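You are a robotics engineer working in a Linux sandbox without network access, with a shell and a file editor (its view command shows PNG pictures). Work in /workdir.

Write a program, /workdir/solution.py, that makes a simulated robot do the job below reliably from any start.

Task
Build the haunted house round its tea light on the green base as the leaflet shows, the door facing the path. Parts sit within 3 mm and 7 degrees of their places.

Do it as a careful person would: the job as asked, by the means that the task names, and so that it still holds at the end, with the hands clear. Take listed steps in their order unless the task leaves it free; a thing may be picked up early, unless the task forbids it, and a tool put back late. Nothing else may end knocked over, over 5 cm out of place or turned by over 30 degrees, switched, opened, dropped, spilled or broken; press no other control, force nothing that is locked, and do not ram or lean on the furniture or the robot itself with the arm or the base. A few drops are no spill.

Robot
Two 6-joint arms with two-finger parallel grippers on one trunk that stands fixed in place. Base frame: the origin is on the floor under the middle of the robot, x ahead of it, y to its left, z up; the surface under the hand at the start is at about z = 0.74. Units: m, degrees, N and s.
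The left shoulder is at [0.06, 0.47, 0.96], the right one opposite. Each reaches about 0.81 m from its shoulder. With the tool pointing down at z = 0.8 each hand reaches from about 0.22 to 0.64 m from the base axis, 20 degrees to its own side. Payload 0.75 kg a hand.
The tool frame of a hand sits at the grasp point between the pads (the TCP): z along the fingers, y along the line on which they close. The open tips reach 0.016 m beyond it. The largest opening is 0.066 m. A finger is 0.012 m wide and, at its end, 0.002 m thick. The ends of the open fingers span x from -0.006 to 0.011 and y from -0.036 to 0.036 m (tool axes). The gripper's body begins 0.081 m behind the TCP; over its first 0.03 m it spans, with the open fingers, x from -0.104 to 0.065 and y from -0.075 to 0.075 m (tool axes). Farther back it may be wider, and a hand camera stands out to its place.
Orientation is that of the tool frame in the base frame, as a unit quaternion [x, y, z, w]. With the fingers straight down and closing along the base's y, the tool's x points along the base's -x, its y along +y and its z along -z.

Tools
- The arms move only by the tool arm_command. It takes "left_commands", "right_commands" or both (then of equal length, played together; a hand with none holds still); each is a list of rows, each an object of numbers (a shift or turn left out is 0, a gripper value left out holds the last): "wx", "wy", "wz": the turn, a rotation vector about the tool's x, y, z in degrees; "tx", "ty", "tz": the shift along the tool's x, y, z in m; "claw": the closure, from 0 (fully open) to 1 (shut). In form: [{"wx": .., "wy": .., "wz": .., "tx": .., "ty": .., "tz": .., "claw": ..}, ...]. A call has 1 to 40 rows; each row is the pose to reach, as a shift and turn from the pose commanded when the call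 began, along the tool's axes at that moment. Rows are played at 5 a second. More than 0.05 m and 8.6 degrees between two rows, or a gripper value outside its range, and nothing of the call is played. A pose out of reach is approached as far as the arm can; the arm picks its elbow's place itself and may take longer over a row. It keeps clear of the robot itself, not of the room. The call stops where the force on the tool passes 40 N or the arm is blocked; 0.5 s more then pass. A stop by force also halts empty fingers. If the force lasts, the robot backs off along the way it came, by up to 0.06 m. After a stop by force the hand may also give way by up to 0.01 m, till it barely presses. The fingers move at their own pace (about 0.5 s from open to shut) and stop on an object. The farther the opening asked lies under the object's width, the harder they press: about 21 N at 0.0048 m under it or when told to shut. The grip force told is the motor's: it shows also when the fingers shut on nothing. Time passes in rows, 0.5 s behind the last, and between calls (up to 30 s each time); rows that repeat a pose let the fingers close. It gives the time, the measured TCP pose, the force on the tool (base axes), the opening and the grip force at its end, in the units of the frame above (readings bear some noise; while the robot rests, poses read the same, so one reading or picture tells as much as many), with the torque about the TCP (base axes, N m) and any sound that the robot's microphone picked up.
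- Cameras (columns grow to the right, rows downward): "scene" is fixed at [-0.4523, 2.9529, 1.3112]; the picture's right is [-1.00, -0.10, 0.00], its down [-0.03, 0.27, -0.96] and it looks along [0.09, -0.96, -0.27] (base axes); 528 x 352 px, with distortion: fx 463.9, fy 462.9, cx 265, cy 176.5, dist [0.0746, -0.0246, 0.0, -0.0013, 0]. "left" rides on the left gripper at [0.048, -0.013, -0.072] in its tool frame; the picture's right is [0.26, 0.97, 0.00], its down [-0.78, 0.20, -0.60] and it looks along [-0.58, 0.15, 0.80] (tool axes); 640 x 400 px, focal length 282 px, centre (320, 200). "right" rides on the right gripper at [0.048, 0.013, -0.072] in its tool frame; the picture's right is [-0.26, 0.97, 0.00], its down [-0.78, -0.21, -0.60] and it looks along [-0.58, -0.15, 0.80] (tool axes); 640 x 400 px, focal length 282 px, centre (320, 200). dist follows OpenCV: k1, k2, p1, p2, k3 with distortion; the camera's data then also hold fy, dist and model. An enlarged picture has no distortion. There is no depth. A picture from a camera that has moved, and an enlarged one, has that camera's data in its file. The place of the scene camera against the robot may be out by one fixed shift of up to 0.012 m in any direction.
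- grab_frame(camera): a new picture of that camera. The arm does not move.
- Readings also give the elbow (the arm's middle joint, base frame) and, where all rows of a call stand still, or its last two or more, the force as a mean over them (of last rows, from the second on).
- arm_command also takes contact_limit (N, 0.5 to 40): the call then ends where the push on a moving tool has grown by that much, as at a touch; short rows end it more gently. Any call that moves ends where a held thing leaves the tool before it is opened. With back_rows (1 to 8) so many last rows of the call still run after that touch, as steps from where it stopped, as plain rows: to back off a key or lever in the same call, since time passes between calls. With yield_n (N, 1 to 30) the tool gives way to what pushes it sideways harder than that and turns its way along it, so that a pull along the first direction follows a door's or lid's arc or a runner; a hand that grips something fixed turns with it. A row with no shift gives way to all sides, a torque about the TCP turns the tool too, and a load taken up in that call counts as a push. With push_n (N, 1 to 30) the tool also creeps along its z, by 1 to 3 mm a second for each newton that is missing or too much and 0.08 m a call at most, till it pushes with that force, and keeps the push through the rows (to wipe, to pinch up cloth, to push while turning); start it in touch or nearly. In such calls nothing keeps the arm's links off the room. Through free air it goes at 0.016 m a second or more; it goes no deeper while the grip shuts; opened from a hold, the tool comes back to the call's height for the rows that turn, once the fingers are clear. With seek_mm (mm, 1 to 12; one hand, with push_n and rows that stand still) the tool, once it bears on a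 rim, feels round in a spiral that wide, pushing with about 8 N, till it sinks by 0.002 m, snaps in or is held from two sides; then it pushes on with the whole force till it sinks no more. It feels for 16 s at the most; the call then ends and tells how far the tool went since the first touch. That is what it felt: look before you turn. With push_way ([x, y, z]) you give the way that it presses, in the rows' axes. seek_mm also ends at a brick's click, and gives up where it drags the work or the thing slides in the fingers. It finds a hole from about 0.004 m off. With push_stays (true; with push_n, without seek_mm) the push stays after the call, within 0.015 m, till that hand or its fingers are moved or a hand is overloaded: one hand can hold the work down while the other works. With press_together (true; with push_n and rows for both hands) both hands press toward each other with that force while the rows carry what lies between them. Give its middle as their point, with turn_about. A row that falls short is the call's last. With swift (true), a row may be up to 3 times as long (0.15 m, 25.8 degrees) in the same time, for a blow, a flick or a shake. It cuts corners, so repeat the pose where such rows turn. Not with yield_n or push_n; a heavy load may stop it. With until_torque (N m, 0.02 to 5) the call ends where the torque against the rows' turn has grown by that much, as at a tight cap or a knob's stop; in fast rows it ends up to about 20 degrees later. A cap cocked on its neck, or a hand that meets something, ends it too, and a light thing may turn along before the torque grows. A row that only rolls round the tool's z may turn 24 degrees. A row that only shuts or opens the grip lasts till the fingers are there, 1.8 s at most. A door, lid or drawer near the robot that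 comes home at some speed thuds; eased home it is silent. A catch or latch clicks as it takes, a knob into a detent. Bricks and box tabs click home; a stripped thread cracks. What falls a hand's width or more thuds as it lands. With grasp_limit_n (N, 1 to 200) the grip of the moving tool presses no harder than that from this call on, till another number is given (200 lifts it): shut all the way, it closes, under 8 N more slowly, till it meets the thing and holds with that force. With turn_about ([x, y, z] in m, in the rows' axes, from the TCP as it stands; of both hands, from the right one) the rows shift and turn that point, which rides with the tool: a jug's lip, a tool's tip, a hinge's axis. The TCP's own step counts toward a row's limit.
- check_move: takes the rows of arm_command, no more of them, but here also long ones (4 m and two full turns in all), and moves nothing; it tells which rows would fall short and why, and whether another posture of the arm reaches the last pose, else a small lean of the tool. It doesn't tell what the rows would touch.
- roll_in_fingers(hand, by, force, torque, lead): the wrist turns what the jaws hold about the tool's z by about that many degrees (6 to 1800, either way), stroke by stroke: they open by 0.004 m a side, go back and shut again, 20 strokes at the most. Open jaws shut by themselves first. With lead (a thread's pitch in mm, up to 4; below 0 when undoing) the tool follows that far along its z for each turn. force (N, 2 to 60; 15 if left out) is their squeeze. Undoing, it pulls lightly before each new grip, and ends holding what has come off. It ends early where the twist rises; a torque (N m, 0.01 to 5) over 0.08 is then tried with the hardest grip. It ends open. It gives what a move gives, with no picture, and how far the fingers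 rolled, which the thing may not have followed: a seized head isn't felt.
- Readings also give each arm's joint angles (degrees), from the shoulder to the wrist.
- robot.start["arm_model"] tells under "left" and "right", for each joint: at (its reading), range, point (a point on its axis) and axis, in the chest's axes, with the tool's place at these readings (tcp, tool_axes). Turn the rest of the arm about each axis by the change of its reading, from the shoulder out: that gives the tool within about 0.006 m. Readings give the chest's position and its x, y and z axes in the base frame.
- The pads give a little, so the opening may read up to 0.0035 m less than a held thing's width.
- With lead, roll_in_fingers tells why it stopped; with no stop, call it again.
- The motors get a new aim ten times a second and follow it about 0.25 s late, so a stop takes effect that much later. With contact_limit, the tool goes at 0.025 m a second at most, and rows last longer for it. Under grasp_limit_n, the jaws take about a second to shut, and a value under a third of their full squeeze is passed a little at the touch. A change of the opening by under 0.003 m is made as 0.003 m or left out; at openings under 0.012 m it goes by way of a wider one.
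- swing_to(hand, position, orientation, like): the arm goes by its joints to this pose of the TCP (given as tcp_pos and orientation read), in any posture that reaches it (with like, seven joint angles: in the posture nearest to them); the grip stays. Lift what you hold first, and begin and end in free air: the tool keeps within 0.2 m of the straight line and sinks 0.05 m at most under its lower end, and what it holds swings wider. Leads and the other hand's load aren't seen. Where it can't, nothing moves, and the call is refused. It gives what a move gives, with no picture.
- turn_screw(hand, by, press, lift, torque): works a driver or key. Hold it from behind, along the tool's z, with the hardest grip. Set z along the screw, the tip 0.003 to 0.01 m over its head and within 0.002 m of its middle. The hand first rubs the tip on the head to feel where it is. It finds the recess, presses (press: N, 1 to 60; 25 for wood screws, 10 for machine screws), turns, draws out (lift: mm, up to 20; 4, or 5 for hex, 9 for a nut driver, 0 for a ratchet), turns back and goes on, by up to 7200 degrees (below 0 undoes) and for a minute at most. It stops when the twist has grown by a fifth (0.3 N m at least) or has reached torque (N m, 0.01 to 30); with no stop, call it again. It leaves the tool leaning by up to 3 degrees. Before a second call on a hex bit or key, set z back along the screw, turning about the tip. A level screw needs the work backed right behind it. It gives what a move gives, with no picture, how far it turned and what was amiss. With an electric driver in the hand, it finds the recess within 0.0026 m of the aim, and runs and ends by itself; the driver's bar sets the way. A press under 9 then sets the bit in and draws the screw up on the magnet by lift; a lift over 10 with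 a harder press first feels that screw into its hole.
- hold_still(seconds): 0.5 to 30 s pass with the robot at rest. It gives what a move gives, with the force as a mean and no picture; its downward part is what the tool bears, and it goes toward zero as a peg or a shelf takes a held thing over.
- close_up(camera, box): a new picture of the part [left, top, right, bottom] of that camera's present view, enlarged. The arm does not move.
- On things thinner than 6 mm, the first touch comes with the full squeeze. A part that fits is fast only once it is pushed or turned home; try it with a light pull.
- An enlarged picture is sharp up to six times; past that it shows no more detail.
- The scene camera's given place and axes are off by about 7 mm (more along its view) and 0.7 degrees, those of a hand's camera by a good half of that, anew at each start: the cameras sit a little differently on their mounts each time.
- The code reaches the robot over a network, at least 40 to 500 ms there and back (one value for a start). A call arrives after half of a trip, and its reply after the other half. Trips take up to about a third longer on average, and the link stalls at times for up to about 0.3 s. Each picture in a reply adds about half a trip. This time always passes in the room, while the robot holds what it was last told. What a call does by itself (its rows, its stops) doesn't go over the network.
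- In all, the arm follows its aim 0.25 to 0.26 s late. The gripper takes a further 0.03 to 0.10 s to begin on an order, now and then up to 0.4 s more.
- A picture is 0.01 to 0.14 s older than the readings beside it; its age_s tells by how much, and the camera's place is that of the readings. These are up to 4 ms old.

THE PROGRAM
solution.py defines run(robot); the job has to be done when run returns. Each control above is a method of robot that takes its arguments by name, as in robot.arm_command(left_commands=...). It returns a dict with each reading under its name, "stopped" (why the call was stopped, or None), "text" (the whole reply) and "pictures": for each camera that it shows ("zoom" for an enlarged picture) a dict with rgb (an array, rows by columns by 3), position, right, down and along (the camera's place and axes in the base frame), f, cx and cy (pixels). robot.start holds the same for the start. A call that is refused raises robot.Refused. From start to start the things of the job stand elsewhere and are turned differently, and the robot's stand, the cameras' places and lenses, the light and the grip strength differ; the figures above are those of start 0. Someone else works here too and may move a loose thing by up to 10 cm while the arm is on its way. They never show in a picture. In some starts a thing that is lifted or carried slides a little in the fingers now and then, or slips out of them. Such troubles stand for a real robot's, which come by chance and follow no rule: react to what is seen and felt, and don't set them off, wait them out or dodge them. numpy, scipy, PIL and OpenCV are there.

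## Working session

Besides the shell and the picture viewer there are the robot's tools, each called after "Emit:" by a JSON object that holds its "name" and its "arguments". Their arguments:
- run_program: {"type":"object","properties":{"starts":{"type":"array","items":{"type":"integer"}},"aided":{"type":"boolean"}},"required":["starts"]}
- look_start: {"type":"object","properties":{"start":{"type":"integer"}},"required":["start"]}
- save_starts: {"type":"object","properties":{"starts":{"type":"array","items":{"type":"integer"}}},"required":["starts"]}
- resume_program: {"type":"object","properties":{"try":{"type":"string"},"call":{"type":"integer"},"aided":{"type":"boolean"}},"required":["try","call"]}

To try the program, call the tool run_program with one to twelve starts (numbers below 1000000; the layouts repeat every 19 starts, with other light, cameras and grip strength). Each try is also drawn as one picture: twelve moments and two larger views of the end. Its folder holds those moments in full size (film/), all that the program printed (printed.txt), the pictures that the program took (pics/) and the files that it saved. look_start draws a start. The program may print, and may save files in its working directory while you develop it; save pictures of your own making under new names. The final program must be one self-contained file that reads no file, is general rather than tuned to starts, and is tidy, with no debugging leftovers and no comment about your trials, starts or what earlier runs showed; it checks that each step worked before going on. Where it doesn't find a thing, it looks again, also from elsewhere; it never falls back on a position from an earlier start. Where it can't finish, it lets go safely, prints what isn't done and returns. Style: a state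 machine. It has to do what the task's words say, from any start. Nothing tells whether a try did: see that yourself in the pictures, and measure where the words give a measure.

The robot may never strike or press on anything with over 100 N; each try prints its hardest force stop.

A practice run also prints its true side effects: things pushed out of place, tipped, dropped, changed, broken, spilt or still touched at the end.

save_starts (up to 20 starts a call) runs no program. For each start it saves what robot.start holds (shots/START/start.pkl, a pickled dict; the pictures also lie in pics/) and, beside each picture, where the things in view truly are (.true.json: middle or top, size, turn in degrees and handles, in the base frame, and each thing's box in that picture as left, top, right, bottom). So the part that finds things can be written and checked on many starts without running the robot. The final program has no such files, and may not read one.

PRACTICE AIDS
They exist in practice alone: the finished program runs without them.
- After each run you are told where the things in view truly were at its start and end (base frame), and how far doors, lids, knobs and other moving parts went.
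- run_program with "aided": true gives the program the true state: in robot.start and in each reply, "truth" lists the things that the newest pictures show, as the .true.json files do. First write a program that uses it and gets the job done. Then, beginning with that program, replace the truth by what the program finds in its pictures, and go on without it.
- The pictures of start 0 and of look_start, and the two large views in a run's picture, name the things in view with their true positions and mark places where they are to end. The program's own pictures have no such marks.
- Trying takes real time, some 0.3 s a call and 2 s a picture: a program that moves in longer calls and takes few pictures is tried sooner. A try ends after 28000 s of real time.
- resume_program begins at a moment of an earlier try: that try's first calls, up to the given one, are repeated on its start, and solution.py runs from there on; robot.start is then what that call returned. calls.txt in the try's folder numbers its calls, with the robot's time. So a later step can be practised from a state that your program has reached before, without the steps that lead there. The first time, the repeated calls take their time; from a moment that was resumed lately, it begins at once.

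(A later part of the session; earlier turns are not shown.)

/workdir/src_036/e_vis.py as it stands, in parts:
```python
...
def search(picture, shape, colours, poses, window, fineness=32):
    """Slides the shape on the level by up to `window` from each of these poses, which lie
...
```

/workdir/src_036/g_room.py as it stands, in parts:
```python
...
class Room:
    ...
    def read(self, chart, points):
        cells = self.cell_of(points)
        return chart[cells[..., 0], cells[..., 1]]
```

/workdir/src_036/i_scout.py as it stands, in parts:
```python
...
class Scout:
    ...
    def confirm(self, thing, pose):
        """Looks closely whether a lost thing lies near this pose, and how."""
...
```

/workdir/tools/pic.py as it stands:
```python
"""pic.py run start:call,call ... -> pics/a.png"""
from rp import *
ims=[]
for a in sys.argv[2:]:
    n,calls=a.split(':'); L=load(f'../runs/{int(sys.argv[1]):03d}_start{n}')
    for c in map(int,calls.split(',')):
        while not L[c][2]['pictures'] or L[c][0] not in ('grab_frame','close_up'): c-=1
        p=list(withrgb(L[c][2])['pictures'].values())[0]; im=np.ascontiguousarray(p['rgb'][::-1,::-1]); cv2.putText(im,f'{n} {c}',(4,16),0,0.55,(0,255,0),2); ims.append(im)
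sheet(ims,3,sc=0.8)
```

```bash
cd /workdir; cat src/e_vis.py
```

```text
from d_kit import *
#---
# ---------------------------------------------------------------- pictures

# Hue (degrees), saturation and brightness of each colour, taking the table for white.
COLOURS = {'green': ((75, 130), (0.33, 1), (0.15, 9)), 'purple': ((240, 305), (0.24, 1), (0.1, 9)),
           'red': ((-15, 10), (0.33, 1), (0.2, 9)), 'brown': ((8, 35), (0.28, 1), (0.1, 0.7)),
           'orange': ((12, 60), (0.3, 1), (0.4, 9)), 'dark': ((-40, 320), (0, 0.5), (0, 0.45)),
           'grey': ((-40, 320), (0, 0.2), (0.3, 0.8)), 'cream': ((-40, 320), (0, 0.3), (1.1, 9)),
           'table': ((-40, 320), (0, 0.17), (0.62, 1.25))}
WORKTOP = np.array([[0.2, -0.56], [0.78, 0.56]])


class View:
    """What a hand camera sees from one pose of its tool."""

    def __init__(self, tool, mount, fingers):
        self.f, self.centre, self.size = FOCAL, np.array([319.5, 199.5]), np.array([640, 400])
        self.fingers, self.blockers = fingers, []
        self.put(tool, mount)

    def put(self, tool, mount):
        self.tool, self.camera = tool, tool @ mount
        self.eye, self.inward = self.camera[:3, 3], inv(self.camera)

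    def among(self, bodies):
        """The same view with these bodies in the way, too."""
        view = copy.copy(self)
        view.blockers = self.blockers + [(body.shape, body.pose) for body in bodies]
        return view

    def project(self, points):
        P = apply(self.inward, points)
        return P[..., :2] / np.maximum(P[..., 2:], 1e-3) * self.f + self.centre

    def onto(self, uv, height=TABLE):
        """Where the rays through these pixels come down to a height, or else end far off."""
        xy = (np.asarray(uv, float) - self.centre) / self.f
        rays = xy @ self.camera[:3, :2].T + self.camera[:3, 2]
        return self.eye + rays / np.maximum(rays[..., 2:] / (height - self.eye[2]), 0.5)

    def scale(self, point):
        """Pixels to the metre at this point."""
        return self.f / np.maximum(apply(self.inward, point)[..., 2], 0.02)

    def sees(self, points):
        uv = self.project(points)
        seen = ((uv >= 3) & (uv <= self.size - 4)).all(-1) & (apply(self.inward, points)[:, 2] > 0.02)
        for shape, pose in [(self.fingers, self.tool)] + self.blockers:
            if seen.any():
                back = inv(pose)
                margin = MM if shape is self.fingers else 0.2 * MM
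                seen[seen] = ~shape.hides(apply(back, self.eye), apply(back, points[seen]), margin)
        return seen

    def edge_points(self, shape, pose, spacing=6.0):
        """Points on the shape's visible edges (own frame), their normals in the picture,
        and whether they lie on its outline, where the normal points outward."""
        eye = apply(inv(pose), self.eye)
        a, b, n1, n2 = shape.edges.transpose(1, 0, 2)
        sight = unit(eye - (a + b) / 2)
        f1, f2 = (n1 * sight).sum(1), (n2 * sight).sum(1)
        outline = (f1 > 0) != (f2 > 0)
        shown = outline | (shape.marked & (np.minimum(f1, f2) > 0.1))
        run = self.project(apply(pose, b)) - self.project(apply(pose, a))
        due = np.where(shown & (norm(run) > 0.7), np.minimum(norm(run), 1500) / spacing, 0)
        count = np.diff(np.r_[0, np.cumsum(due)].round()).astype(int)
        k = np.repeat(np.arange(len(a)), count)
        s = (np.arange(len(k)) - np.repeat(np.cumsum(count) - count, count) + 0.5) / count[k]
        points = a[k] + s[:, None] * (b - a)[k]
        seen = self.sees(apply(pose, points))
        seen[seen] = ~shape.hides(eye, points[seen], -0.3 * MM)
        k, points = k[seen], points[seen]
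        normals = unit(run)[k][:, ::-1] * [1, -1]
        outward = self.project(apply(pose, points + 1e-4 * (n1 + n2)[k])) - self.project(apply(pose, points))
        normals[(outward * normals).sum(1) < 0] *= -1
        return points, normals, outline[k]

    def rates(self, pose, points, normals):
        """How fast these edge points move along their normals as the pose is twisted."""
        seen = self.inward @ pose
        P = apply(seen, points)
        grad = np.c_[normals, -(P[:, :2] * normals).sum(1) / P[:, 2]] * (self.f / P[:, 2:]) @ seen[:3, :3]
        return np.c_[grad, np.cross(points, grad)]

    def jitter(self, pose):
        """The covariance that the doubt about the camera's own pose lends to a pose seen by it."""
        lever = adjoint(inv(pose) @ self.camera)
        return lever @ spread(0.2, 0.05) @ lever.T


class Picture(View):
    def __init__(self, data, side, q, tool, mount, fingers, white):
        super().__init__(tool, mount, fingers)
        self.side, self.q = side, q
        self.rgb = np.ascontiguousarray(np.asarray(data['rgb'])[..., :3])
        self.f, self.centre = float(data['f']), np.array([data['cx'], data['cy']], float) - 0.5
        self.size = np.array(self.rgb.shape[1::-1])
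        self.smooth = cv2.GaussianBlur(self.rgb.astype(np.float32), (0, 0), 0.8)
        self.white = self.table_colour(white)
        self.hsv = cv2.cvtColor(cv2.GaussianBlur(self.smooth, (0, 0), 0.8) / self.white, cv2.COLOR_RGB2HSV)
        self.hsv[self.hsv[..., 0] > 320, 0] -= 360
        self.hsv[..., 2] /= self.shade()

    def pixels(self, step):
        return np.stack(np.meshgrid(*[np.arange(step // 2, n, step) for n in self.size]), -1)

    def colour_at(self, uv):
        return cv2.remap(self.smooth, uv.astype(np.float32), None, cv2.INTER_LINEAR, borderMode=cv2.BORDER_REPLICATE)

    def table_colour(self, earlier):
        uv = self.pixels(8)
        at = self.onto(uv)[..., :2]
        colours = self.colour_at(uv)[((at > WORKTOP[0]) & (at < WORKTOP[1])).all(-1)]
        ratios = colours / earlier
        pale = colours[(ratios.min(1) > 0.7 * ratios.max(1)) & (ratios.max(1) > 0.55)]
        return np.median(pale[pale.sum(1) >= np.median(pale.sum(1))], 0) if len(pale) > 200 else earlier

    def shade(self):
        """How bright the table is round each pixel."""
        bright = self.hsv[4::8, 4::8, 2]
        pale = np.float32((self.hsv[4::8, 4::8, 1] < 0.17) & (bright > 0.55))
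        weight, total = (cv2.GaussianBlur(image, (0, 0), self.f / 80) + 0.02 for image in (pale, pale * bright))
        return cv2.resize(total / weight, tuple(self.size))

    def mask(self, colours):
        return np.any([cv2.inRange(self.hsv, *np.array(COLOURS[name], float).T) for name in colours], 0)

    def shows(self, colours, uv):
        """Which of these pixels have one of the colours."""
        u, v = np.clip(uv.round().astype(int), 0, self.size - 1).T
        return self.mask(colours)[v, u]

    def hints(self, shape, colours, places):
        """The few among these places on the table where such a thing may stand, the likeliest first."""
        uv = self.pixels(4)
        free = self.sees(self.onto(uv).reshape(-1, 3)).reshape(uv.shape[:2]).astype(np.uint8)
        free = cv2.resize(cv2.erode(free, np.ones((3, 3))), tuple(self.size), interpolation=cv2.INTER_NEAREST)
        sums = np.dstack([cv2.integral(free), cv2.integral(free * self.mask(colours))])
        middles = places + UP * shape.middle[2]
        at, half = self.project(middles), 0.6 * shape.radius * self.scale(middles)[:, None]

        def box(half):
            (a, b), (c, d) = np.clip([at - half, at + half], 0, self.size).round().astype(int).transpose(0, 2, 1)
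            return sums[d, c] - sums[d, a] - sums[b, c] + sums[b, a]

        inner, ring = box(half), box(1.9 * half) - box(1.2 * half)
        score = inner[:, 1] / (inner[:, 0] + 1) - 1.5 * ring[:, 1] / (ring[:, 0] + 1)
        score[inner[:, 0] < 2.4 * half[:, 0] ** 2] = 0
        found = []
        while score.max() > 0.1 and len(found) < 3:
            found.append(places[score.argmax()])
            score[norm(places - found[-1]) < shape.radius] = 0
        return found

    def steps(self, uv, normals, reach):
        """The strongest steps of colour across each point: offsets (px) and strengths."""
        t = np.arange(-reach - 2, reach + 3.0)
        line = uv[:, None] + t[:, None] * normals[:, None]
        colour = sum(self.colour_at(line + k * normals[:, None, ::-1] * [1, -1]) for k in (-1.5, 0, 1.5)) / 3
        g = norm(colour[:, 2:] - colour[:, :-2]) / 2
        left, mid, right = g[:, :-2], g[:, 1:-1], g[:, 2:]
        peak = np.where((mid > left) & (mid >= right) & (mid > 1.5), mid, 0)
        offset = t[2:-2] + 0.5 * (left - right) / np.minimum(left - 2 * mid + right, -1e-6)
        best = np.argsort(-peak, 1)[:, :max(4, reach // 4)]
        return np.take_along_axis(offset, best, 1), np.take_along_axis(peak, best, 1)


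class Trace:
    """A shape's edge points in one picture, each with the steps of colour near it."""

    def __init__(self, picture, shape, pose, reach):
        self.picture = picture
        self.spacing = np.clip(shape.radius * picture.scale(apply(pose, shape.middle)) / 12, 2, 6)
        self.points, self.normals, _ = picture.edge_points(shape, pose, self.spacing)
        if len(self.points):
            self.uv = picture.project(apply(pose, self.points))
            self.offsets, strengths = picture.steps(self.uv, self.normals, reach)
            self.trust = strengths / (strengths + 5) * np.sqrt(strengths / np.maximum(strengths[:, :1], 1e-6))

    def weights(self, moved, scale):
        """How well each step suits its point when that has moved so far along its normal."""
        return self.trust * np.clip(1 - ((moved[..., None] - self.offsets) / scale) ** 2, 0, 1) ** 2

    def misfit(self, pose, scale, wedded):
        """How far each point lies from its likeliest step (px), and how much that counts.
        Wedded points keep to the steps on which they began."""
        moved = ((self.picture.project(apply(pose, self.points)) - self.uv) * self.normals).sum(1)
        weights = self.weights(moved * (not wedded), scale)
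        return moved - self.offsets[np.arange(len(moved)), weights.argmax(1)], weights.max(1)


class Fit:
    """A shape's pose in some pictures; it is expected near a pose that is good to `cov`."""

    def __init__(self, pictures, shape, pose, cov, expected=None):
        self.pictures, self.shape, self.pose, self.cov = pictures, shape, pose, cov
        self.expected, self.prior = pose if expected is None else expected, np.linalg.inv(cov)
        self.count = self.met = 0               # edge points looked for, and found

    @property
    def share(self):
        return self.met / (self.count + 4)

    @property
    def good(self):
        return self.share > 0.62 and self.count > 30

    @property
    def worth(self):
        return (self.met / (self.count + 4) - 0.55) * np.sqrt(self.count)

    def tint(self, colours):
        """How much of the shape's rim has these colours in the first picture."""
        picture = self.pictures[0]
        points, normals, outline = picture.edge_points(self.shape, self.pose, 3)
        inside = picture.project(apply(self.pose, points)) - 2.5 * normals
        return picture.shows(colours, inside[outline]).sum() / (outline.sum() + 1)


def fit_edges(fits, doubt, guides=None):
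    """Moves the shapes, which may be off by `doubt`, till their edges lie on those of the
    pictures. All cameras but the first may give a little. Guides, if given, are the poses
    in which each shape has been found in each picture by itself."""
    cameras = [picture.camera for picture in fits[0].pictures]
    drifts = np.zeros((len(cameras), 6))
    prior = block_diag(*[fit.prior for fit in fits], *[np.linalg.inv(spread(1, 0.15) * (1 if k else 1e-6))
                                                       for k in range(len(cameras))])
    first = int(np.clip(doubt * fits[0].pictures[0].scale(fits[0].pose[:3, 3]), 4, 24))

    def seen(i, k):
        return cameras[k] @ twist(drifts[k]) @ inv(cameras[k]) @ fits[i].pose

    for reach in sorted({first, (first + 4) // 2, (first + 12) // 4, 4, 3}, reverse=True):
        guided = bool(guides) and reach == first
        traces = [(i, k, Trace(picture, fit.shape, guides[i][k] if guided else seen(i, k), reach))
                  for i, fit in enumerate(fits) for k, picture in enumerate(fit.pictures)]
        for scale in np.array([1.3, 1.0, 0.75, 0.55, 0.5]) * reach:
            H = prior.copy()
            g = prior @ np.r_[[untwist(inv(fit.expected) @ fit.pose) for fit in fits], drifts].ravel()
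            tally = np.zeros((len(fits), 2), int)
            for i, k, trace in traces:
                if len(trace.points):
                    pose = seen(i, k)
                    e, w = trace.misfit(pose, scale, guided)
                    J = trace.picture.rates(pose, trace.points, trace.normals)
                    J = np.c_[J, J @ adjoint(inv(pose) @ cameras[k])]
                    weighted = J.T * w * trace.spacing / 1.5 / scale ** 2
                    used = np.r_[6 * i + np.arange(6), 6 * (len(fits) + k) + np.arange(6)]
                    H[np.ix_(used, used)] += weighted @ J
                    g[used] += weighted @ e
                    tally[i] += len(e), ((w > 0.08) & (np.abs(e) < 1.2)).sum()
            cov = np.linalg.inv(H)
            steps = -(cov @ g).reshape(-1, 6)
            drifts += steps[len(fits):]
            for i, fit in enumerate(fits):
                fit.pose, fit.cov = fit.pose @ twist(steps[i]), cov[6 * i:6 * i + 6, 6 * i:6 * i + 6]
                fit.count, fit.met = tally[i]
    return fits


def voted(picture, shape, pose, doubt):
    """The pose, shifted across the view by up to `doubt` to the few places where most of its edges are met."""
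    scale = picture.scale(apply(pose, shape.middle))
    reach = int(np.clip(doubt * scale, 6, 32))
    trace, shifts = Trace(picture, shape, pose, reach), grid(*[np.arange(-reach, reach + 1, 1.5)] * 2)
    if len(trace.points):
        votes = trace.weights(shifts @ trace.normals.T, 2.5).max(-1).sum(-1) * (1 - 0.1 * (norm(shifts) / reach) ** 2)
        for _ in range(3):
            best = shifts[votes.argmax()]
            votes[norm(shifts - best) < 4] = 0
            yield shift(picture.camera[:3, :2] @ best / scale) @ pose


def fit_alone(fit, picture, doubt):
    """The best pose of a shape in one picture, whose camera may be well off."""
    def fitted(pose, reach):
        return fit_edges([Fit([picture], fit.shape, pose, fit.cov + spread(2, 0.3), fit.expected)], reach)[0]

    best = fitted(fit.expected, 1.5 * doubt)
    for first in (True, False):
        for pose in voted(picture, fit.shape, fit.expected if first else best.pose, 9 * MM):
            if best.share < 0.88:
                best = max(best, fitted(pose, 2 * MM), key=lambda fit: fit.worth)
    return best.pose


def fit_surely(fits, doubt):
    """Like fit_edges; where that leaves a doubt, each shape is also sought in each picture by itself."""
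    fresh = [copy.copy(fit) for fit in fits]
    if min(fit.share for fit in fit_edges(fits, doubt)) > 0.88:
        return fits
    guides = [[fit_alone(fit, picture, doubt) for picture in fit.pictures] for fit in fresh]
    return max(fits, fit_edges(fresh, 0, guides), key=lambda fits: sum(fit.worth for fit in fits))


def search(picture, shape, colours, poses, window, fineness=32):
    """Slides the shape on the level by up to `window` from each of these poses, which lie
    together, to where it suits the picture best. Returns the scores and the poses."""
    scores, poses = np.full(len(poses), -1.0), np.array(poses)
    middle = apply(poses[0], shape.middle)
    scale = picture.scale(middle)
    cell = max(1.0, shape.radius * scale / fineness)
    n = int(np.ceil(window * scale / cell))
    half = int(1.6 * shape.radius * scale / cell) + 5
    corner = picture.project(middle) - (half + n) * cell
    if not np.all(np.abs(corner) < 3000):
        return scores, poses
    warp = np.c_[np.eye(2), -corner] / cell
    size = (2 * (half + n) + 1,) * 2
    small, tint = (cv2.warpAffine(cv2.GaussianBlur(image, (0, 0), 0.45 * cell), warp, size,
                                  borderMode=cv2.BORDER_REPLICATE)
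                   for image in (picture.smooth, picture.mask(colours).astype(np.float32)))
    gy, gx = np.gradient(small, axis=(0, 1))
    across = np.array([norm(gx * np.cos(a) + gy * np.sin(a)) for a in np.arange(8) * np.pi / 8], np.float32)
    most = across.max(0) + 1e-6
    answers = [cv2.blur(cv2.dilate(a, np.ones((3, 3))), (3, 3)) for a in (across / most) ** 8 * most ** 2 / (most ** 2 + 25)]
    windows = sliding_window_view(np.array(answers + [tint]), (2 * n + 1,) * 2, (1, 2))

    def mean(layer, at):
        u, v = np.clip(at.round().astype(int) - n, 0, 2 * half).T
        return windows[layer, v, u].sum(0) / (len(at) + 6)

    for k, pose in enumerate(poses):
        points, normals, outline = picture.edge_points(shape, pose, min(fineness / 12, 2.5) * cell)
        at = (picture.project(apply(pose, points)) - corner) / cell
        way = np.round(np.arctan2(normals[:, 1], normals[:, 0]) * 8 / np.pi).astype(int) % 8
        score = mean(way, at) + 0.4 * mean(8, (at - 1.5 * normals)[outline]) - 0.2 * mean(8, (at + 2 * normals)[outline])
        v, u = np.unravel_index(score.argmax(), score.shape)
        here = apply(pose, shape.middle)
        scores[k] = score.max()
        pose[:3, 3] += picture.onto(picture.project(here) + (np.array([u, v]) - n) * cell, here[2]) - here
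    return scores, poses


def find(picture, shape, colours, poses, window, doubts):
    """The best fit that a search from these poses leads to; `doubts` as for level_spread."""
    scores, poses = search(picture, shape, colours, poses, window)
    return max((fit_edges([Fit([picture], shape, pose, level_spread(pose, *doubts))], shape.radius / 10)[0]
                for pose in poses[np.argsort(-scores)[:4]]), key=lambda fit: fit.worth)


def search_both(pictures, shape, colours, poses, window, fineness):
    """The poses, each put where the searches in two pictures agree, the best first."""
    scores, found = zip(*[search(picture, shape, colours, poses, window, fineness) for picture in pictures])
    middles = apply(np.array(found), shape.middle[None])[..., 0, :]
    rays = unit(middles - [[picture.eye] for picture in pictures])
    across = np.eye(3) * 1.001 - rays[..., None] * rays[..., None, :]
    meeting = np.linalg.solve(across.sum(0), (across @ middles[..., None]).sum(0))[..., 0]
    apart = norm(np.cross(rays, meeting - middles)).sum(0) / shape.radius
    return (shift(meeting - middles[0]) @ found[0])[np.argsort(apart - np.sum(scores, 0))]


def tumble(pictures, shape, colours, near):
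    """Fits, in two pictures, of a shape that lies near this pose at whatever slant."""
    chance, middle, fits = np.random.default_rng(0), shift(shape.middle), []

    def turned(pose, quaternions):
        return np.r_[[pose], pose @ middle @ frame(Rotation.from_quat(quaternions).as_matrix()) @ inv(middle)]

    def jostled(pose, turn, count):
        return turned(pose, np.c_[chance.normal(0, turn * DEG / 2, (count, 3)), np.ones(count)])

    for poses, tries in ((jostled(near, 15, 80), 3), (turned(near, chance.normal(size=(700, 4))), 8)):
        for pose in search_both(pictures, shape, colours, poses, 0.03, 12)[:tries]:
            for fineness, turn in ((16, 10), (24, 5), (32, 2.5)):
                pose = search_both(pictures, shape, colours, jostled(pose, turn, 24), shape.radius / 4, fineness)[0]
            fits += fit_edges([Fit(pictures, shape, pose, spread(5, 8))], shape.radius / 10)
    flipped = turned(max(fits, key=lambda fit: fit.worth).pose, np.eye(4)[:3])[1:]
    return fits + [fit_edges([Fit(pictures, shape, pose, spread(5, 8))], shape.radius / 10)[0] for pose in flipped]
```

```bash
cd /workdir/tools; export OMP_NUM_THREADS=1; python pic.py 36 167:867,877,884 175:851,853,865 177:608,609,621
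```

```text
(no output)
```

View /workdir/pics/a.png

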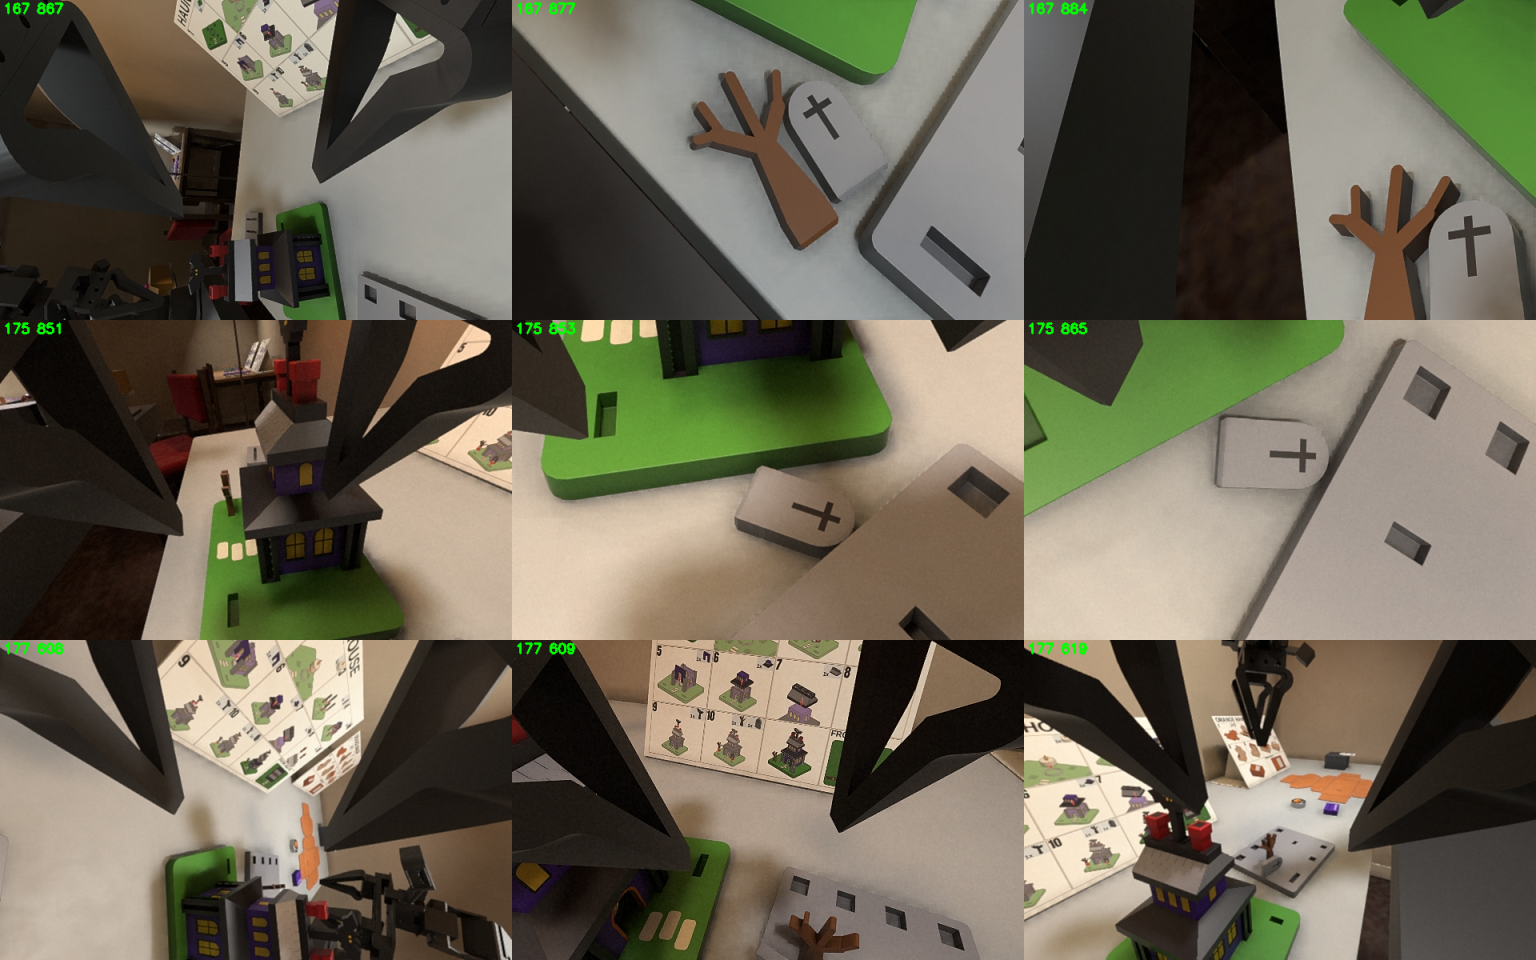

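```bash
cd /workdir/tools; export OMP_NUM_THREADS=1; cat > t50.py <<'E'
import glob,re
for d in sorted(glob.glob('../runs/02[6-9]_*')+glob.glob('../runs/03*_*')):
    try: T=open(d+'/trace.txt').read().split('\n')
    except: continue
    M=[];tum=None
    for i,l in enumerate(T):
        m=re.search(r'match l(\d+) s(\S+) n(\d+) w(\S+) t(\S+)',l)
        if m: M.append((float(m[4]),m[0][6:]))
        m=re.search(r'tumble \[(.*?)\] l(\d+) s(\S+) n(\d+) w(\S+) t(\S+)',l)
        if m: tum=(float(m[5]),m[0][7:])
        if 'cand ' in l: M=[];tum=None
        m=re.search(r'confirm ([a-z ]+) (True|False)(.*)',l)
        if m and M:
            best=max(max(M)[0],tum[0] if tum else -9)
            if m[2]=='True' and best<3.3 or m[2]=='False' and best>1.9:
                nxt=next((x for x in T[i+1:] if 'SETBACK' in x or '== carry' in x or 'give_up' in x),'')
                print(d[8:11],d[17:],l[:4],m[1][:7],m[2],'|',max(M)[1],'|',tum and tum[1],'|',nxt[5:45] if m[2]=='True' else '')
            M=[];tum=None
E
python t50.py | cut -c1-190; grep -c "confirm.*True" ../runs/0[23]*/trace.txt | awk -F: '{s+=$2} END{print s}'
```

```text
026 69   43 tea lig True | l0 s0.82 n86 w2.5 t0.65 | None | == carry t=205 cpu=69 width 35.1
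026 69   47 chimney True | l0 s0.82 n93 w2.6 t0.62 | None | == carry t=205 cpu=69 width 35.1
026 70  709 gravest False | l90 s0.56 n71 w0.1 t0.63 | [429.3 2.6 731.3] l89 s0.87 n48 w2.2 t0.96 | 
026 71   42 tea lig True | l0 s0.87 n86 w2.9 t0.64 | None | == carry t=180 cpu=72 width 18.9
026 71  428 wall ho False | l0 s0.63 n641 w2.0 t0.70 | None | 
026 71  491 wall ho True | l0 s0.63 n448 w1.8 t0.58 | None | SETBACK the wall holder is not where it 
026 72   52 chimney True | l1 s0.90 n83 w3.2 t0.89 | None | == carry t=264 cpu=85 width 34.9
026 73   43 tea lig True | l0 s0.84 n89 w2.7 t0.61 | None | == carry t=218 cpu=67 width 34.8
026 74   44 tea lig True | l0 s0.74 n89 w1.8 t0.60 | [354.9 -35.3 740.6] l0 s0.79 n178 w3.1 t0.60 | == carry t=189 cpu=90 width 34.8
026 74  568 chimney True | l1 s0.87 n90 w3.1 t0.95 | None | == carry t=995 cpu=135 width 13.7
026 74  745 gravest False | l90 s0.61 n63 w0.5 t0.09 | [284.5 -74.1 754.5] l0 s0.88 n208 w4.7 t0.19 | 
026 74  748 gravest True | l0 s0.85 n55 w2.2 t0.49 | None | SETBACK the gravestone is not where it w
026 74  755 gravest True | l2 s0.87 n56 w2.4 t0.57 | None | == carry t=1268 cpu=158 width 6.7
026 75   44 tea lig True | l0 s0.84 n85 w2.7 t0.61 | None | == carry t=210 cpu=72 width 35.0
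026 75   48 chimney True | l1 s0.88 n92 w3.1 t0.72 | None | == carry t=210 cpu=72 width 35.0
026 76   42 tea lig True | l0 s0.86 n90 w3.0 t0.61 | None | == carry t=195 cpu=67 width 34.8
026 76   44 chimney True | l0 s0.89 n89 w3.2 t0.90 | None | == carry t=195 cpu=67 width 34.8
026 78   49 chimney True | l0 s0.87 n93 w3.0 t0.85 | None | == give_up t=402 cpu=147
026 78   51 chimney True | l0 s0.85 n88 w2.8 t0.99 | None | == give_up t=402 cpu=147
026 87   48 tea lig True | l0 s0.85 n89 w2.8 t0.61 | None | == carry t=212 cpu=90 width 34.9
026 87   52 chimney True | l1 s0.80 n86 w2.3 t0.99 | None | == carry t=212 cpu=90 width 34.9
026 87  615 chimney True | l86 s0.87 n100 w3.2 t0.92 | None | == carry t=959 cpu=142 width 13.8
027 101   47 tea lig True | l0 s0.86 n96 w3.0 t0.64 | None | == carry t=233 cpu=72 width 35.1
027 101   49 chimney True | l1 s0.83 n89 w2.6 t0.99 | None | == carry t=233 cpu=72 width 35.1
027 102   53 chimney True | l1 s0.87 n93 w3.0 t0.75 | None | SETBACK the base was not gripped well
027 102   55 chimney True | l0 s0.88 n87 w3.1 t0.97 | None | SETBACK the base was not gripped well
027 103   48 tea lig True | l0 s0.81 n91 w2.5 t0.61 | None | == carry t=236 cpu=70 width 35.3
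027 105   48 tea lig True | l0 s0.84 n95 w2.8 t0.61 | None | == carry t=244 cpu=79 width 34.8
027 105   52 chimney True | l1 s0.83 n102 w2.8 t0.99 | None | == carry t=244 cpu=79 width 34.8
027 106   48 tea lig True | l0 s0.83 n89 w2.6 t0.62 | None | == carry t=209 cpu=98 width 35.0
027 108   53 tea lig True | l0 s0.75 n87 w1.8 t0.57 | [353.4 521.7 742.0] l1 s0.79 n176 w3.2 t0.57 | == carry t=258 cpu=81 width 34.8
027 108   55 chimney True | l1 s0.90 n83 w3.2 t0.98 | None | == carry t=258 cpu=81 width 34.8
027 109   48 tea lig True | l0 s0.81 n86 w2.4 t0.64 | None | == carry t=212 cpu=83 width 18.9
027 110   47 tea lig True | l0 s0.85 n95 w2.9 t0.60 | None | == carry t=202 cpu=73 width 35.0
027 110   51 chimney True | l1 s0.85 n82 w2.7 t0.99 | None | == carry t=202 cpu=73 width 35.0
027 111   49 tea lig True | l0 s0.80 n88 w2.4 t0.56 | None | == carry t=243 cpu=73 width 35.0
028 113   48 tea lig True | l0 s0.89 n85 w3.1 t0.61 | None | == carry t=226 cpu=81 width 35.0
028 113   52 chimney True | l0 s0.88 n93 w3.1 t0.71 | None | == carry t=226 cpu=81 width 35.0
028 114   48 chimney True | l1 s0.87 n88 w3.0 t0.99 | None | == carry t=174 cpu=75 width 35.0
028 114   50 chimney True | l0 s0.88 n88 w3.1 t0.82 | None | == carry t=174 cpu=75 width 35.0
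028 115   50 chimney True | l1 s0.81 n86 w2.4 t0.93 | None | == carry t=218 cpu=78 width 35.0
028 116   57 chimney True | l0 s0.88 n93 w3.1 t0.78 | None | == carry t=326 cpu=117 width 35.1
028 116   85 tea lig True | l0 s0.86 n90 w3.0 t0.75 | None | == carry t=326 cpu=117 width 35.1
028 117   47 tea lig True | l0 s0.84 n91 w2.8 t0.60 | None | == carry t=237 cpu=97 width 34.8
028 117   49 chimney True | l0 s0.86 n90 w3.0 t0.90 | None | == carry t=237 cpu=97 width 34.8
028 118   54 chimney True | l85 s0.81 n92 w2.5 t0.76 | None | == carry t=207 cpu=93 width 35.0
028 118   58 chimney True | l0 s0.87 n102 w3.2 t0.94 | None | == carry t=207 cpu=93 width 35.0
028 120   48 tea lig True | l0 s0.89 n86 w3.1 t0.63 | None | == carry t=228 cpu=75 width 35.0
028 120   50 chimney True | l1 s0.89 n89 w3.2 t0.99 | None | == carry t=228 cpu=75 width 35.0
028 121   54 chimney True | l1 s0.89 n93 w3.2 t0.75 | None | == carry t=259 cpu=99 width 35.1
028 123   53 chimney True | l0 s0.87 n102 w3.2 t0.99 | None | == carry t=209 cpu=78 width 13.9
028 130   49 tea lig True | l0 s0.86 n89 w2.9 t0.60 | None | == carry t=248 cpu=83 width 34.7
028 130   53 chimney True | l0 s0.86 n102 w3.1 t0.78 | None | == carry t=248 cpu=83 width 34.7
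029 132   48 tea lig True | l0 s0.89 n86 w3.1 t0.59 | None | == carry t=198 cpu=61 width 34.8
029 133   48 chimney True | l1 s0.87 n88 w3.0 t0.96 | None | SETBACK the tea light is not where it wa
029 133   57 tea lig True | l0 s0.81 n91 w2.5 t0.61 | None | == carry t=193 cpu=64 width 35.2
029 134   53 chimney True | l1 s0.88 n93 w3.1 t0.87 | None | == carry t=222 cpu=59 width 34.8
029 135   53 tea lig True | l0 s0.84 n89 w2.7 t0.61 | None | == carry t=223 cpu=57 width 35.0
029 136   50 tea lig True | l0 s0.82 n87 w2.6 t0.55 | None | == carry t=208 cpu=66 width 35.0
029 139   49 chimney True | l0 s0.88 n89 w3.1 t0.97 | None | == carry t=225 cpu=51 width 35.0
029 139   51 chimney True | l0 s0.82 n93 w2.6 t0.99 | None | == carry t=225 cpu=51 width 35.0
029 140   49 tea lig True | l0 s0.86 n89 w2.9 t0.61 | None | == carry t=226 cpu=58 width 34.9
029 140   53 chimney True | l0 s0.89 n87 w3.2 t0.97 | None | == carry t=226 cpu=58 width 34.9
029 141   51 tea lig True | l0 s0.82 n89 w2.5 t0.61 | None | == carry t=233 cpu=61 width 35.0
032 143   48 tea lig True | l1 s0.83 n95 w2.7 t0.61 | None | == carry t=241 cpu=108 width 35.0
032 144   50 tea lig True | l0 s0.89 n89 w3.2 t0.61 | None | SETBACK the tea light is not where it wa
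032 144   52 chimney True | l0 s0.84 n92 w2.8 t0.73 | None | SETBACK the tea light is not where it wa
032 144   54 chimney True | l1 s0.90 n84 w3.2 t0.99 | None | SETBACK the tea light is not where it wa
032 144   62 tea lig True | l0 s0.89 n75 w2.9 t0.51 | None | == carry t=260 cpu=136 width 35.1
032 147   48 tea lig True | l0 s0.84 n86 w2.7 t0.65 | None | == carry t=210 cpu=116 width 18.9
032 147   51 chimney True | l1 s0.86 n92 w3.0 t0.97 | None | == carry t=210 cpu=116 width 18.9
032 148   48 tea lig True | l0 s0.82 n94 w2.6 t0.60 | None | == carry t=234 cpu=106 width 34.9
032 148   52 chimney True | l0 s0.85 n94 w2.9 t0.89 | None | == carry t=234 cpu=106 width 34.9
032 149   49 tea lig True | l0 s0.82 n87 w2.6 t0.57 | None | == carry t=272 cpu=107 width 34.9
032 149   53 chimney True | l0 s0.87 n101 w3.2 t0.82 | None | == carry t=272 cpu=107 width 34.9
032 151   48 tea lig True | l0 s0.87 n85 w2.9 t0.58 | None | == carry t=229 cpu=111 width 35.1
032 152   48 chimney True | l1 s0.87 n87 w3.0 t0.98 | None | == carry t=171 cpu=96 width 34.7
032 153   48 tea lig True | l0 s0.87 n90 w3.1 t0.62 | None | == carry t=255 cpu=116 width 35.0
032 153   52 chimney True | l1 s0.88 n94 w3.2 t0.99 | None | == carry t=255 cpu=116 width 35.0
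032 154   57 chimney True | l1 s0.83 n92 w2.7 t0.88 | None | == carry t=358 cpu=166 width 34.9
032 154   59 chimney True | l0 s0.87 n87 w3.0 t0.99 | None | == carry t=358 cpu=166 width 34.9
033 155   54 chimney True | l1 s0.87 n83 w2.9 t0.99 | None | == carry t=261 cpu=128 width 34.8
033 155   56 chimney True | l0 s0.89 n89 w3.2 t0.93 | None | == carry t=261 cpu=128 width 34.8
033 156  374 door wa True | l0 s0.83 n74 w2.4 t0.63 | None | SETBACK the door wall has moved
033 157   49 tea lig True | l0 s0.81 n87 w2.5 t0.57 | None | == carry t=249 cpu=93 width 34.8
033 158   48 chimney True | l0 s0.82 n89 w2.5 t0.99 | None | == carry t=225 cpu=89 width 34.8
033 159   55 chimney True | l0 s0.88 n87 w3.1 t0.97 | None | == carry t=282 cpu=106 width 35.1
033 160   50 tea lig True | l0 s0.85 n90 w2.9 t0.60 | None | == carry t=237 cpu=97 width 34.8
033 160   54 chimney True | l1 s0.87 n86 w2.9 t0.99 | None | == carry t=237 cpu=97 width 34.8
033 160  464 chimney True | l86 s0.94 n61 w3.0 t0.99 | None | == carry t=875 cpu=161 width 13.8
033 162   52 chimney True | l0 s0.89 n93 w3.2 t0.88 | None | == carry t=238 cpu=100 width 34.9
033 164   49 chimney True | l0 s0.88 n93 w3.1 t0.71 | None | == carry t=220 cpu=96 width 35.3
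033 165   49 tea lig True | l0 s0.82 n87 w2.6 t0.57 | None | == carry t=259 cpu=95 width 35.0
033 166   48 tea lig True | l0 s0.86 n86 w2.8 t0.65 | None | == carry t=212 cpu=105 width 18.7
033 166   52 chimney False | l86 s0.77 n79 w2.0 t0.00 | None | 
036 167   47 tea lig True | l0 s0.86 n95 w3.0 t0.61 | None | == carry t=217 cpu=105 width 35.3
036 167   51 chimney True | l1 s0.80 n82 w2.3 t0.99 | None | == carry t=217 cpu=105 width 35.3
036 167  839 gravest True | l90 s0.85 n42 w1.9 t0.92 | None | == carry t=1615 cpu=380 width 7.6
036 167  877 tree False | l90 s0.86 n240 w4.8 t0.10 | None | 
036 167  886 tree False | l90 s0.22 n210 w-4.8 t0.04 | [236.5 -64.6 744.8] l90 s0.80 n399 w4.9 t0.08 | 
036 167  905 tree False | l90 s0.82 n240 w4.2 t0.17 | None | 
036 168   48 tea lig True | l0 s0.81 n91 w2.5 t0.60 | None | == carry t=270 cpu=107 width 34.7
036 168  628 gravest False | l90 s0.52 n21 w-0.1 t0.22 | [416.6 163.3 724.1] l7 s0.90 n35 w2.1 t0.00 | 
036 169  666 gravest True | l90 s0.87 n82 w2.9 t0.72 | None | == carry t=1304 cpu=299 width 42.9
036 170  648 gravest True | l90 s0.80 n153 w3.1 t0.49 | None | == carry t=1171 cpu=219 width 42.7
036 171   48 chimney True | l0 s0.85 n88 w2.8 t0.96 | None | == carry t=203 cpu=98 width 34.9
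036 172   48 tea lig True | l0 s0.88 n89 w3.1 t0.61 | None | == carry t=257 cpu=110 width 35.1
036 172   50 chimney True | l1 s0.80 n88 w2.4 t0.96 | None | == carry t=257 cpu=110 width 35.1
036 172  635 gravest True | l0 s0.89 n61 w2.7 t0.66 | None | == carry t=1346 cpu=252 width 7.0
036 173   48 tea lig True | l0 s0.88 n93 w3.1 t0.63 | None | == carry t=246 cpu=110 width 34.9
036 173   50 chimney True | l1 s0.85 n92 w2.9 t0.92 | None | == carry t=246 cpu=110 width 34.9
036 173   52 chimney True | l0 s0.85 n93 w2.8 t0.84 | None | == carry t=246 cpu=110 width 34.9
036 173  676 gravest False | l1 s0.87 n57 w2.4 t0.00 | None | 
036 174   51 tea lig True | l0 s0.86 n90 w3.0 t0.60 | None | SETBACK the base was not gripped well
036 174   55 chimney True | l0 s0.89 n88 w3.2 t0.94 | None | SETBACK the base was not gripped well
036 174  608 gravest False | l90 s0.86 n124 w3.4 t0.06 | None | 
036 175   48 chimney True | l86 s0.85 n90 w2.9 t0.99 | None | == carry t=193 cpu=105 width 35.1
036 175  853 gravest False | l90 s0.83 n127 w3.2 t0.37 | None | 
036 175  857 gravest False | l90 s0.72 n43 w1.1 t0.98 | [348.1 -75.8 736.4] l90 s0.75 n108 w2.1 t0.99 | 
036 175  865 gravest False | l90 s0.82 n133 w3.1 t0.24 | None | 
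036 175  885 gravest False | l0 s0.89 n77 w3.0 t0.00 | None | 
036 175  916 gravest True | l90 s0.66 n46 w0.7 t0.77 | [678.0 307.7 737.4] l31 s0.75 n87 w1.8 t0.91 | == give_up t=1880 cpu=415
036 177   48 chimney True | l1 s0.85 n89 w2.8 t0.99 | None | == carry t=246 cpu=103 width 34.9
036 177  695 gravest False | l90 s0.65 n50 w0.7 t0.92 | [618.2 -266.9 729.6] l49 s0.81 n99 w2.5 t0.09 | 
427
```

```bash
cd /workdir; ls; wc -l src/*.py; cat src/build.sh; grep -n "_DROPS" src/z_record.py
```

```text
__pycache__
dev
pics
runs
shots
solution.py
src
src_024
src_025
src_026
src_027
src_028
src_029
src_032
src_033
src_036
start0
tools
   131 src/a_geo.py
   146 src/b_shape.py
   150 src/c_body.py
   231 src/d_kit.py
   370 src/e_vis.py
   274 src/f_arm.py
   193 src/g_room.py
   547 src/h_plan.py
   279 src/i_scout.py
   349 src/j_build.py
    27 src/x_noise.py
    37 src/x_survey.py
    14 src/y_restore.py
   113 src/z_record.py
  2861 total
#!/bin/bash
# build.sh [dev]  -> ../solution.py
cd /workdir/src; (cat a_geo.py; for f in b_shape.py c_body.py d_kit.py e_vis.py f_arm.py g_room.py h_plan.py i_scout.py j_build.py ${1:+z_record.py}; do echo; echo; sed '0,/^#---/d' $f; done) > ../solution.py
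78:_DROPS = 3
82:    due = [kinds[k] for k in rng.permutation(len(kinds))[:_DROPS]]; play = Arm.play
83:    if _DROPS == 3:
107:    if _DROPS: _inject(robot)
```

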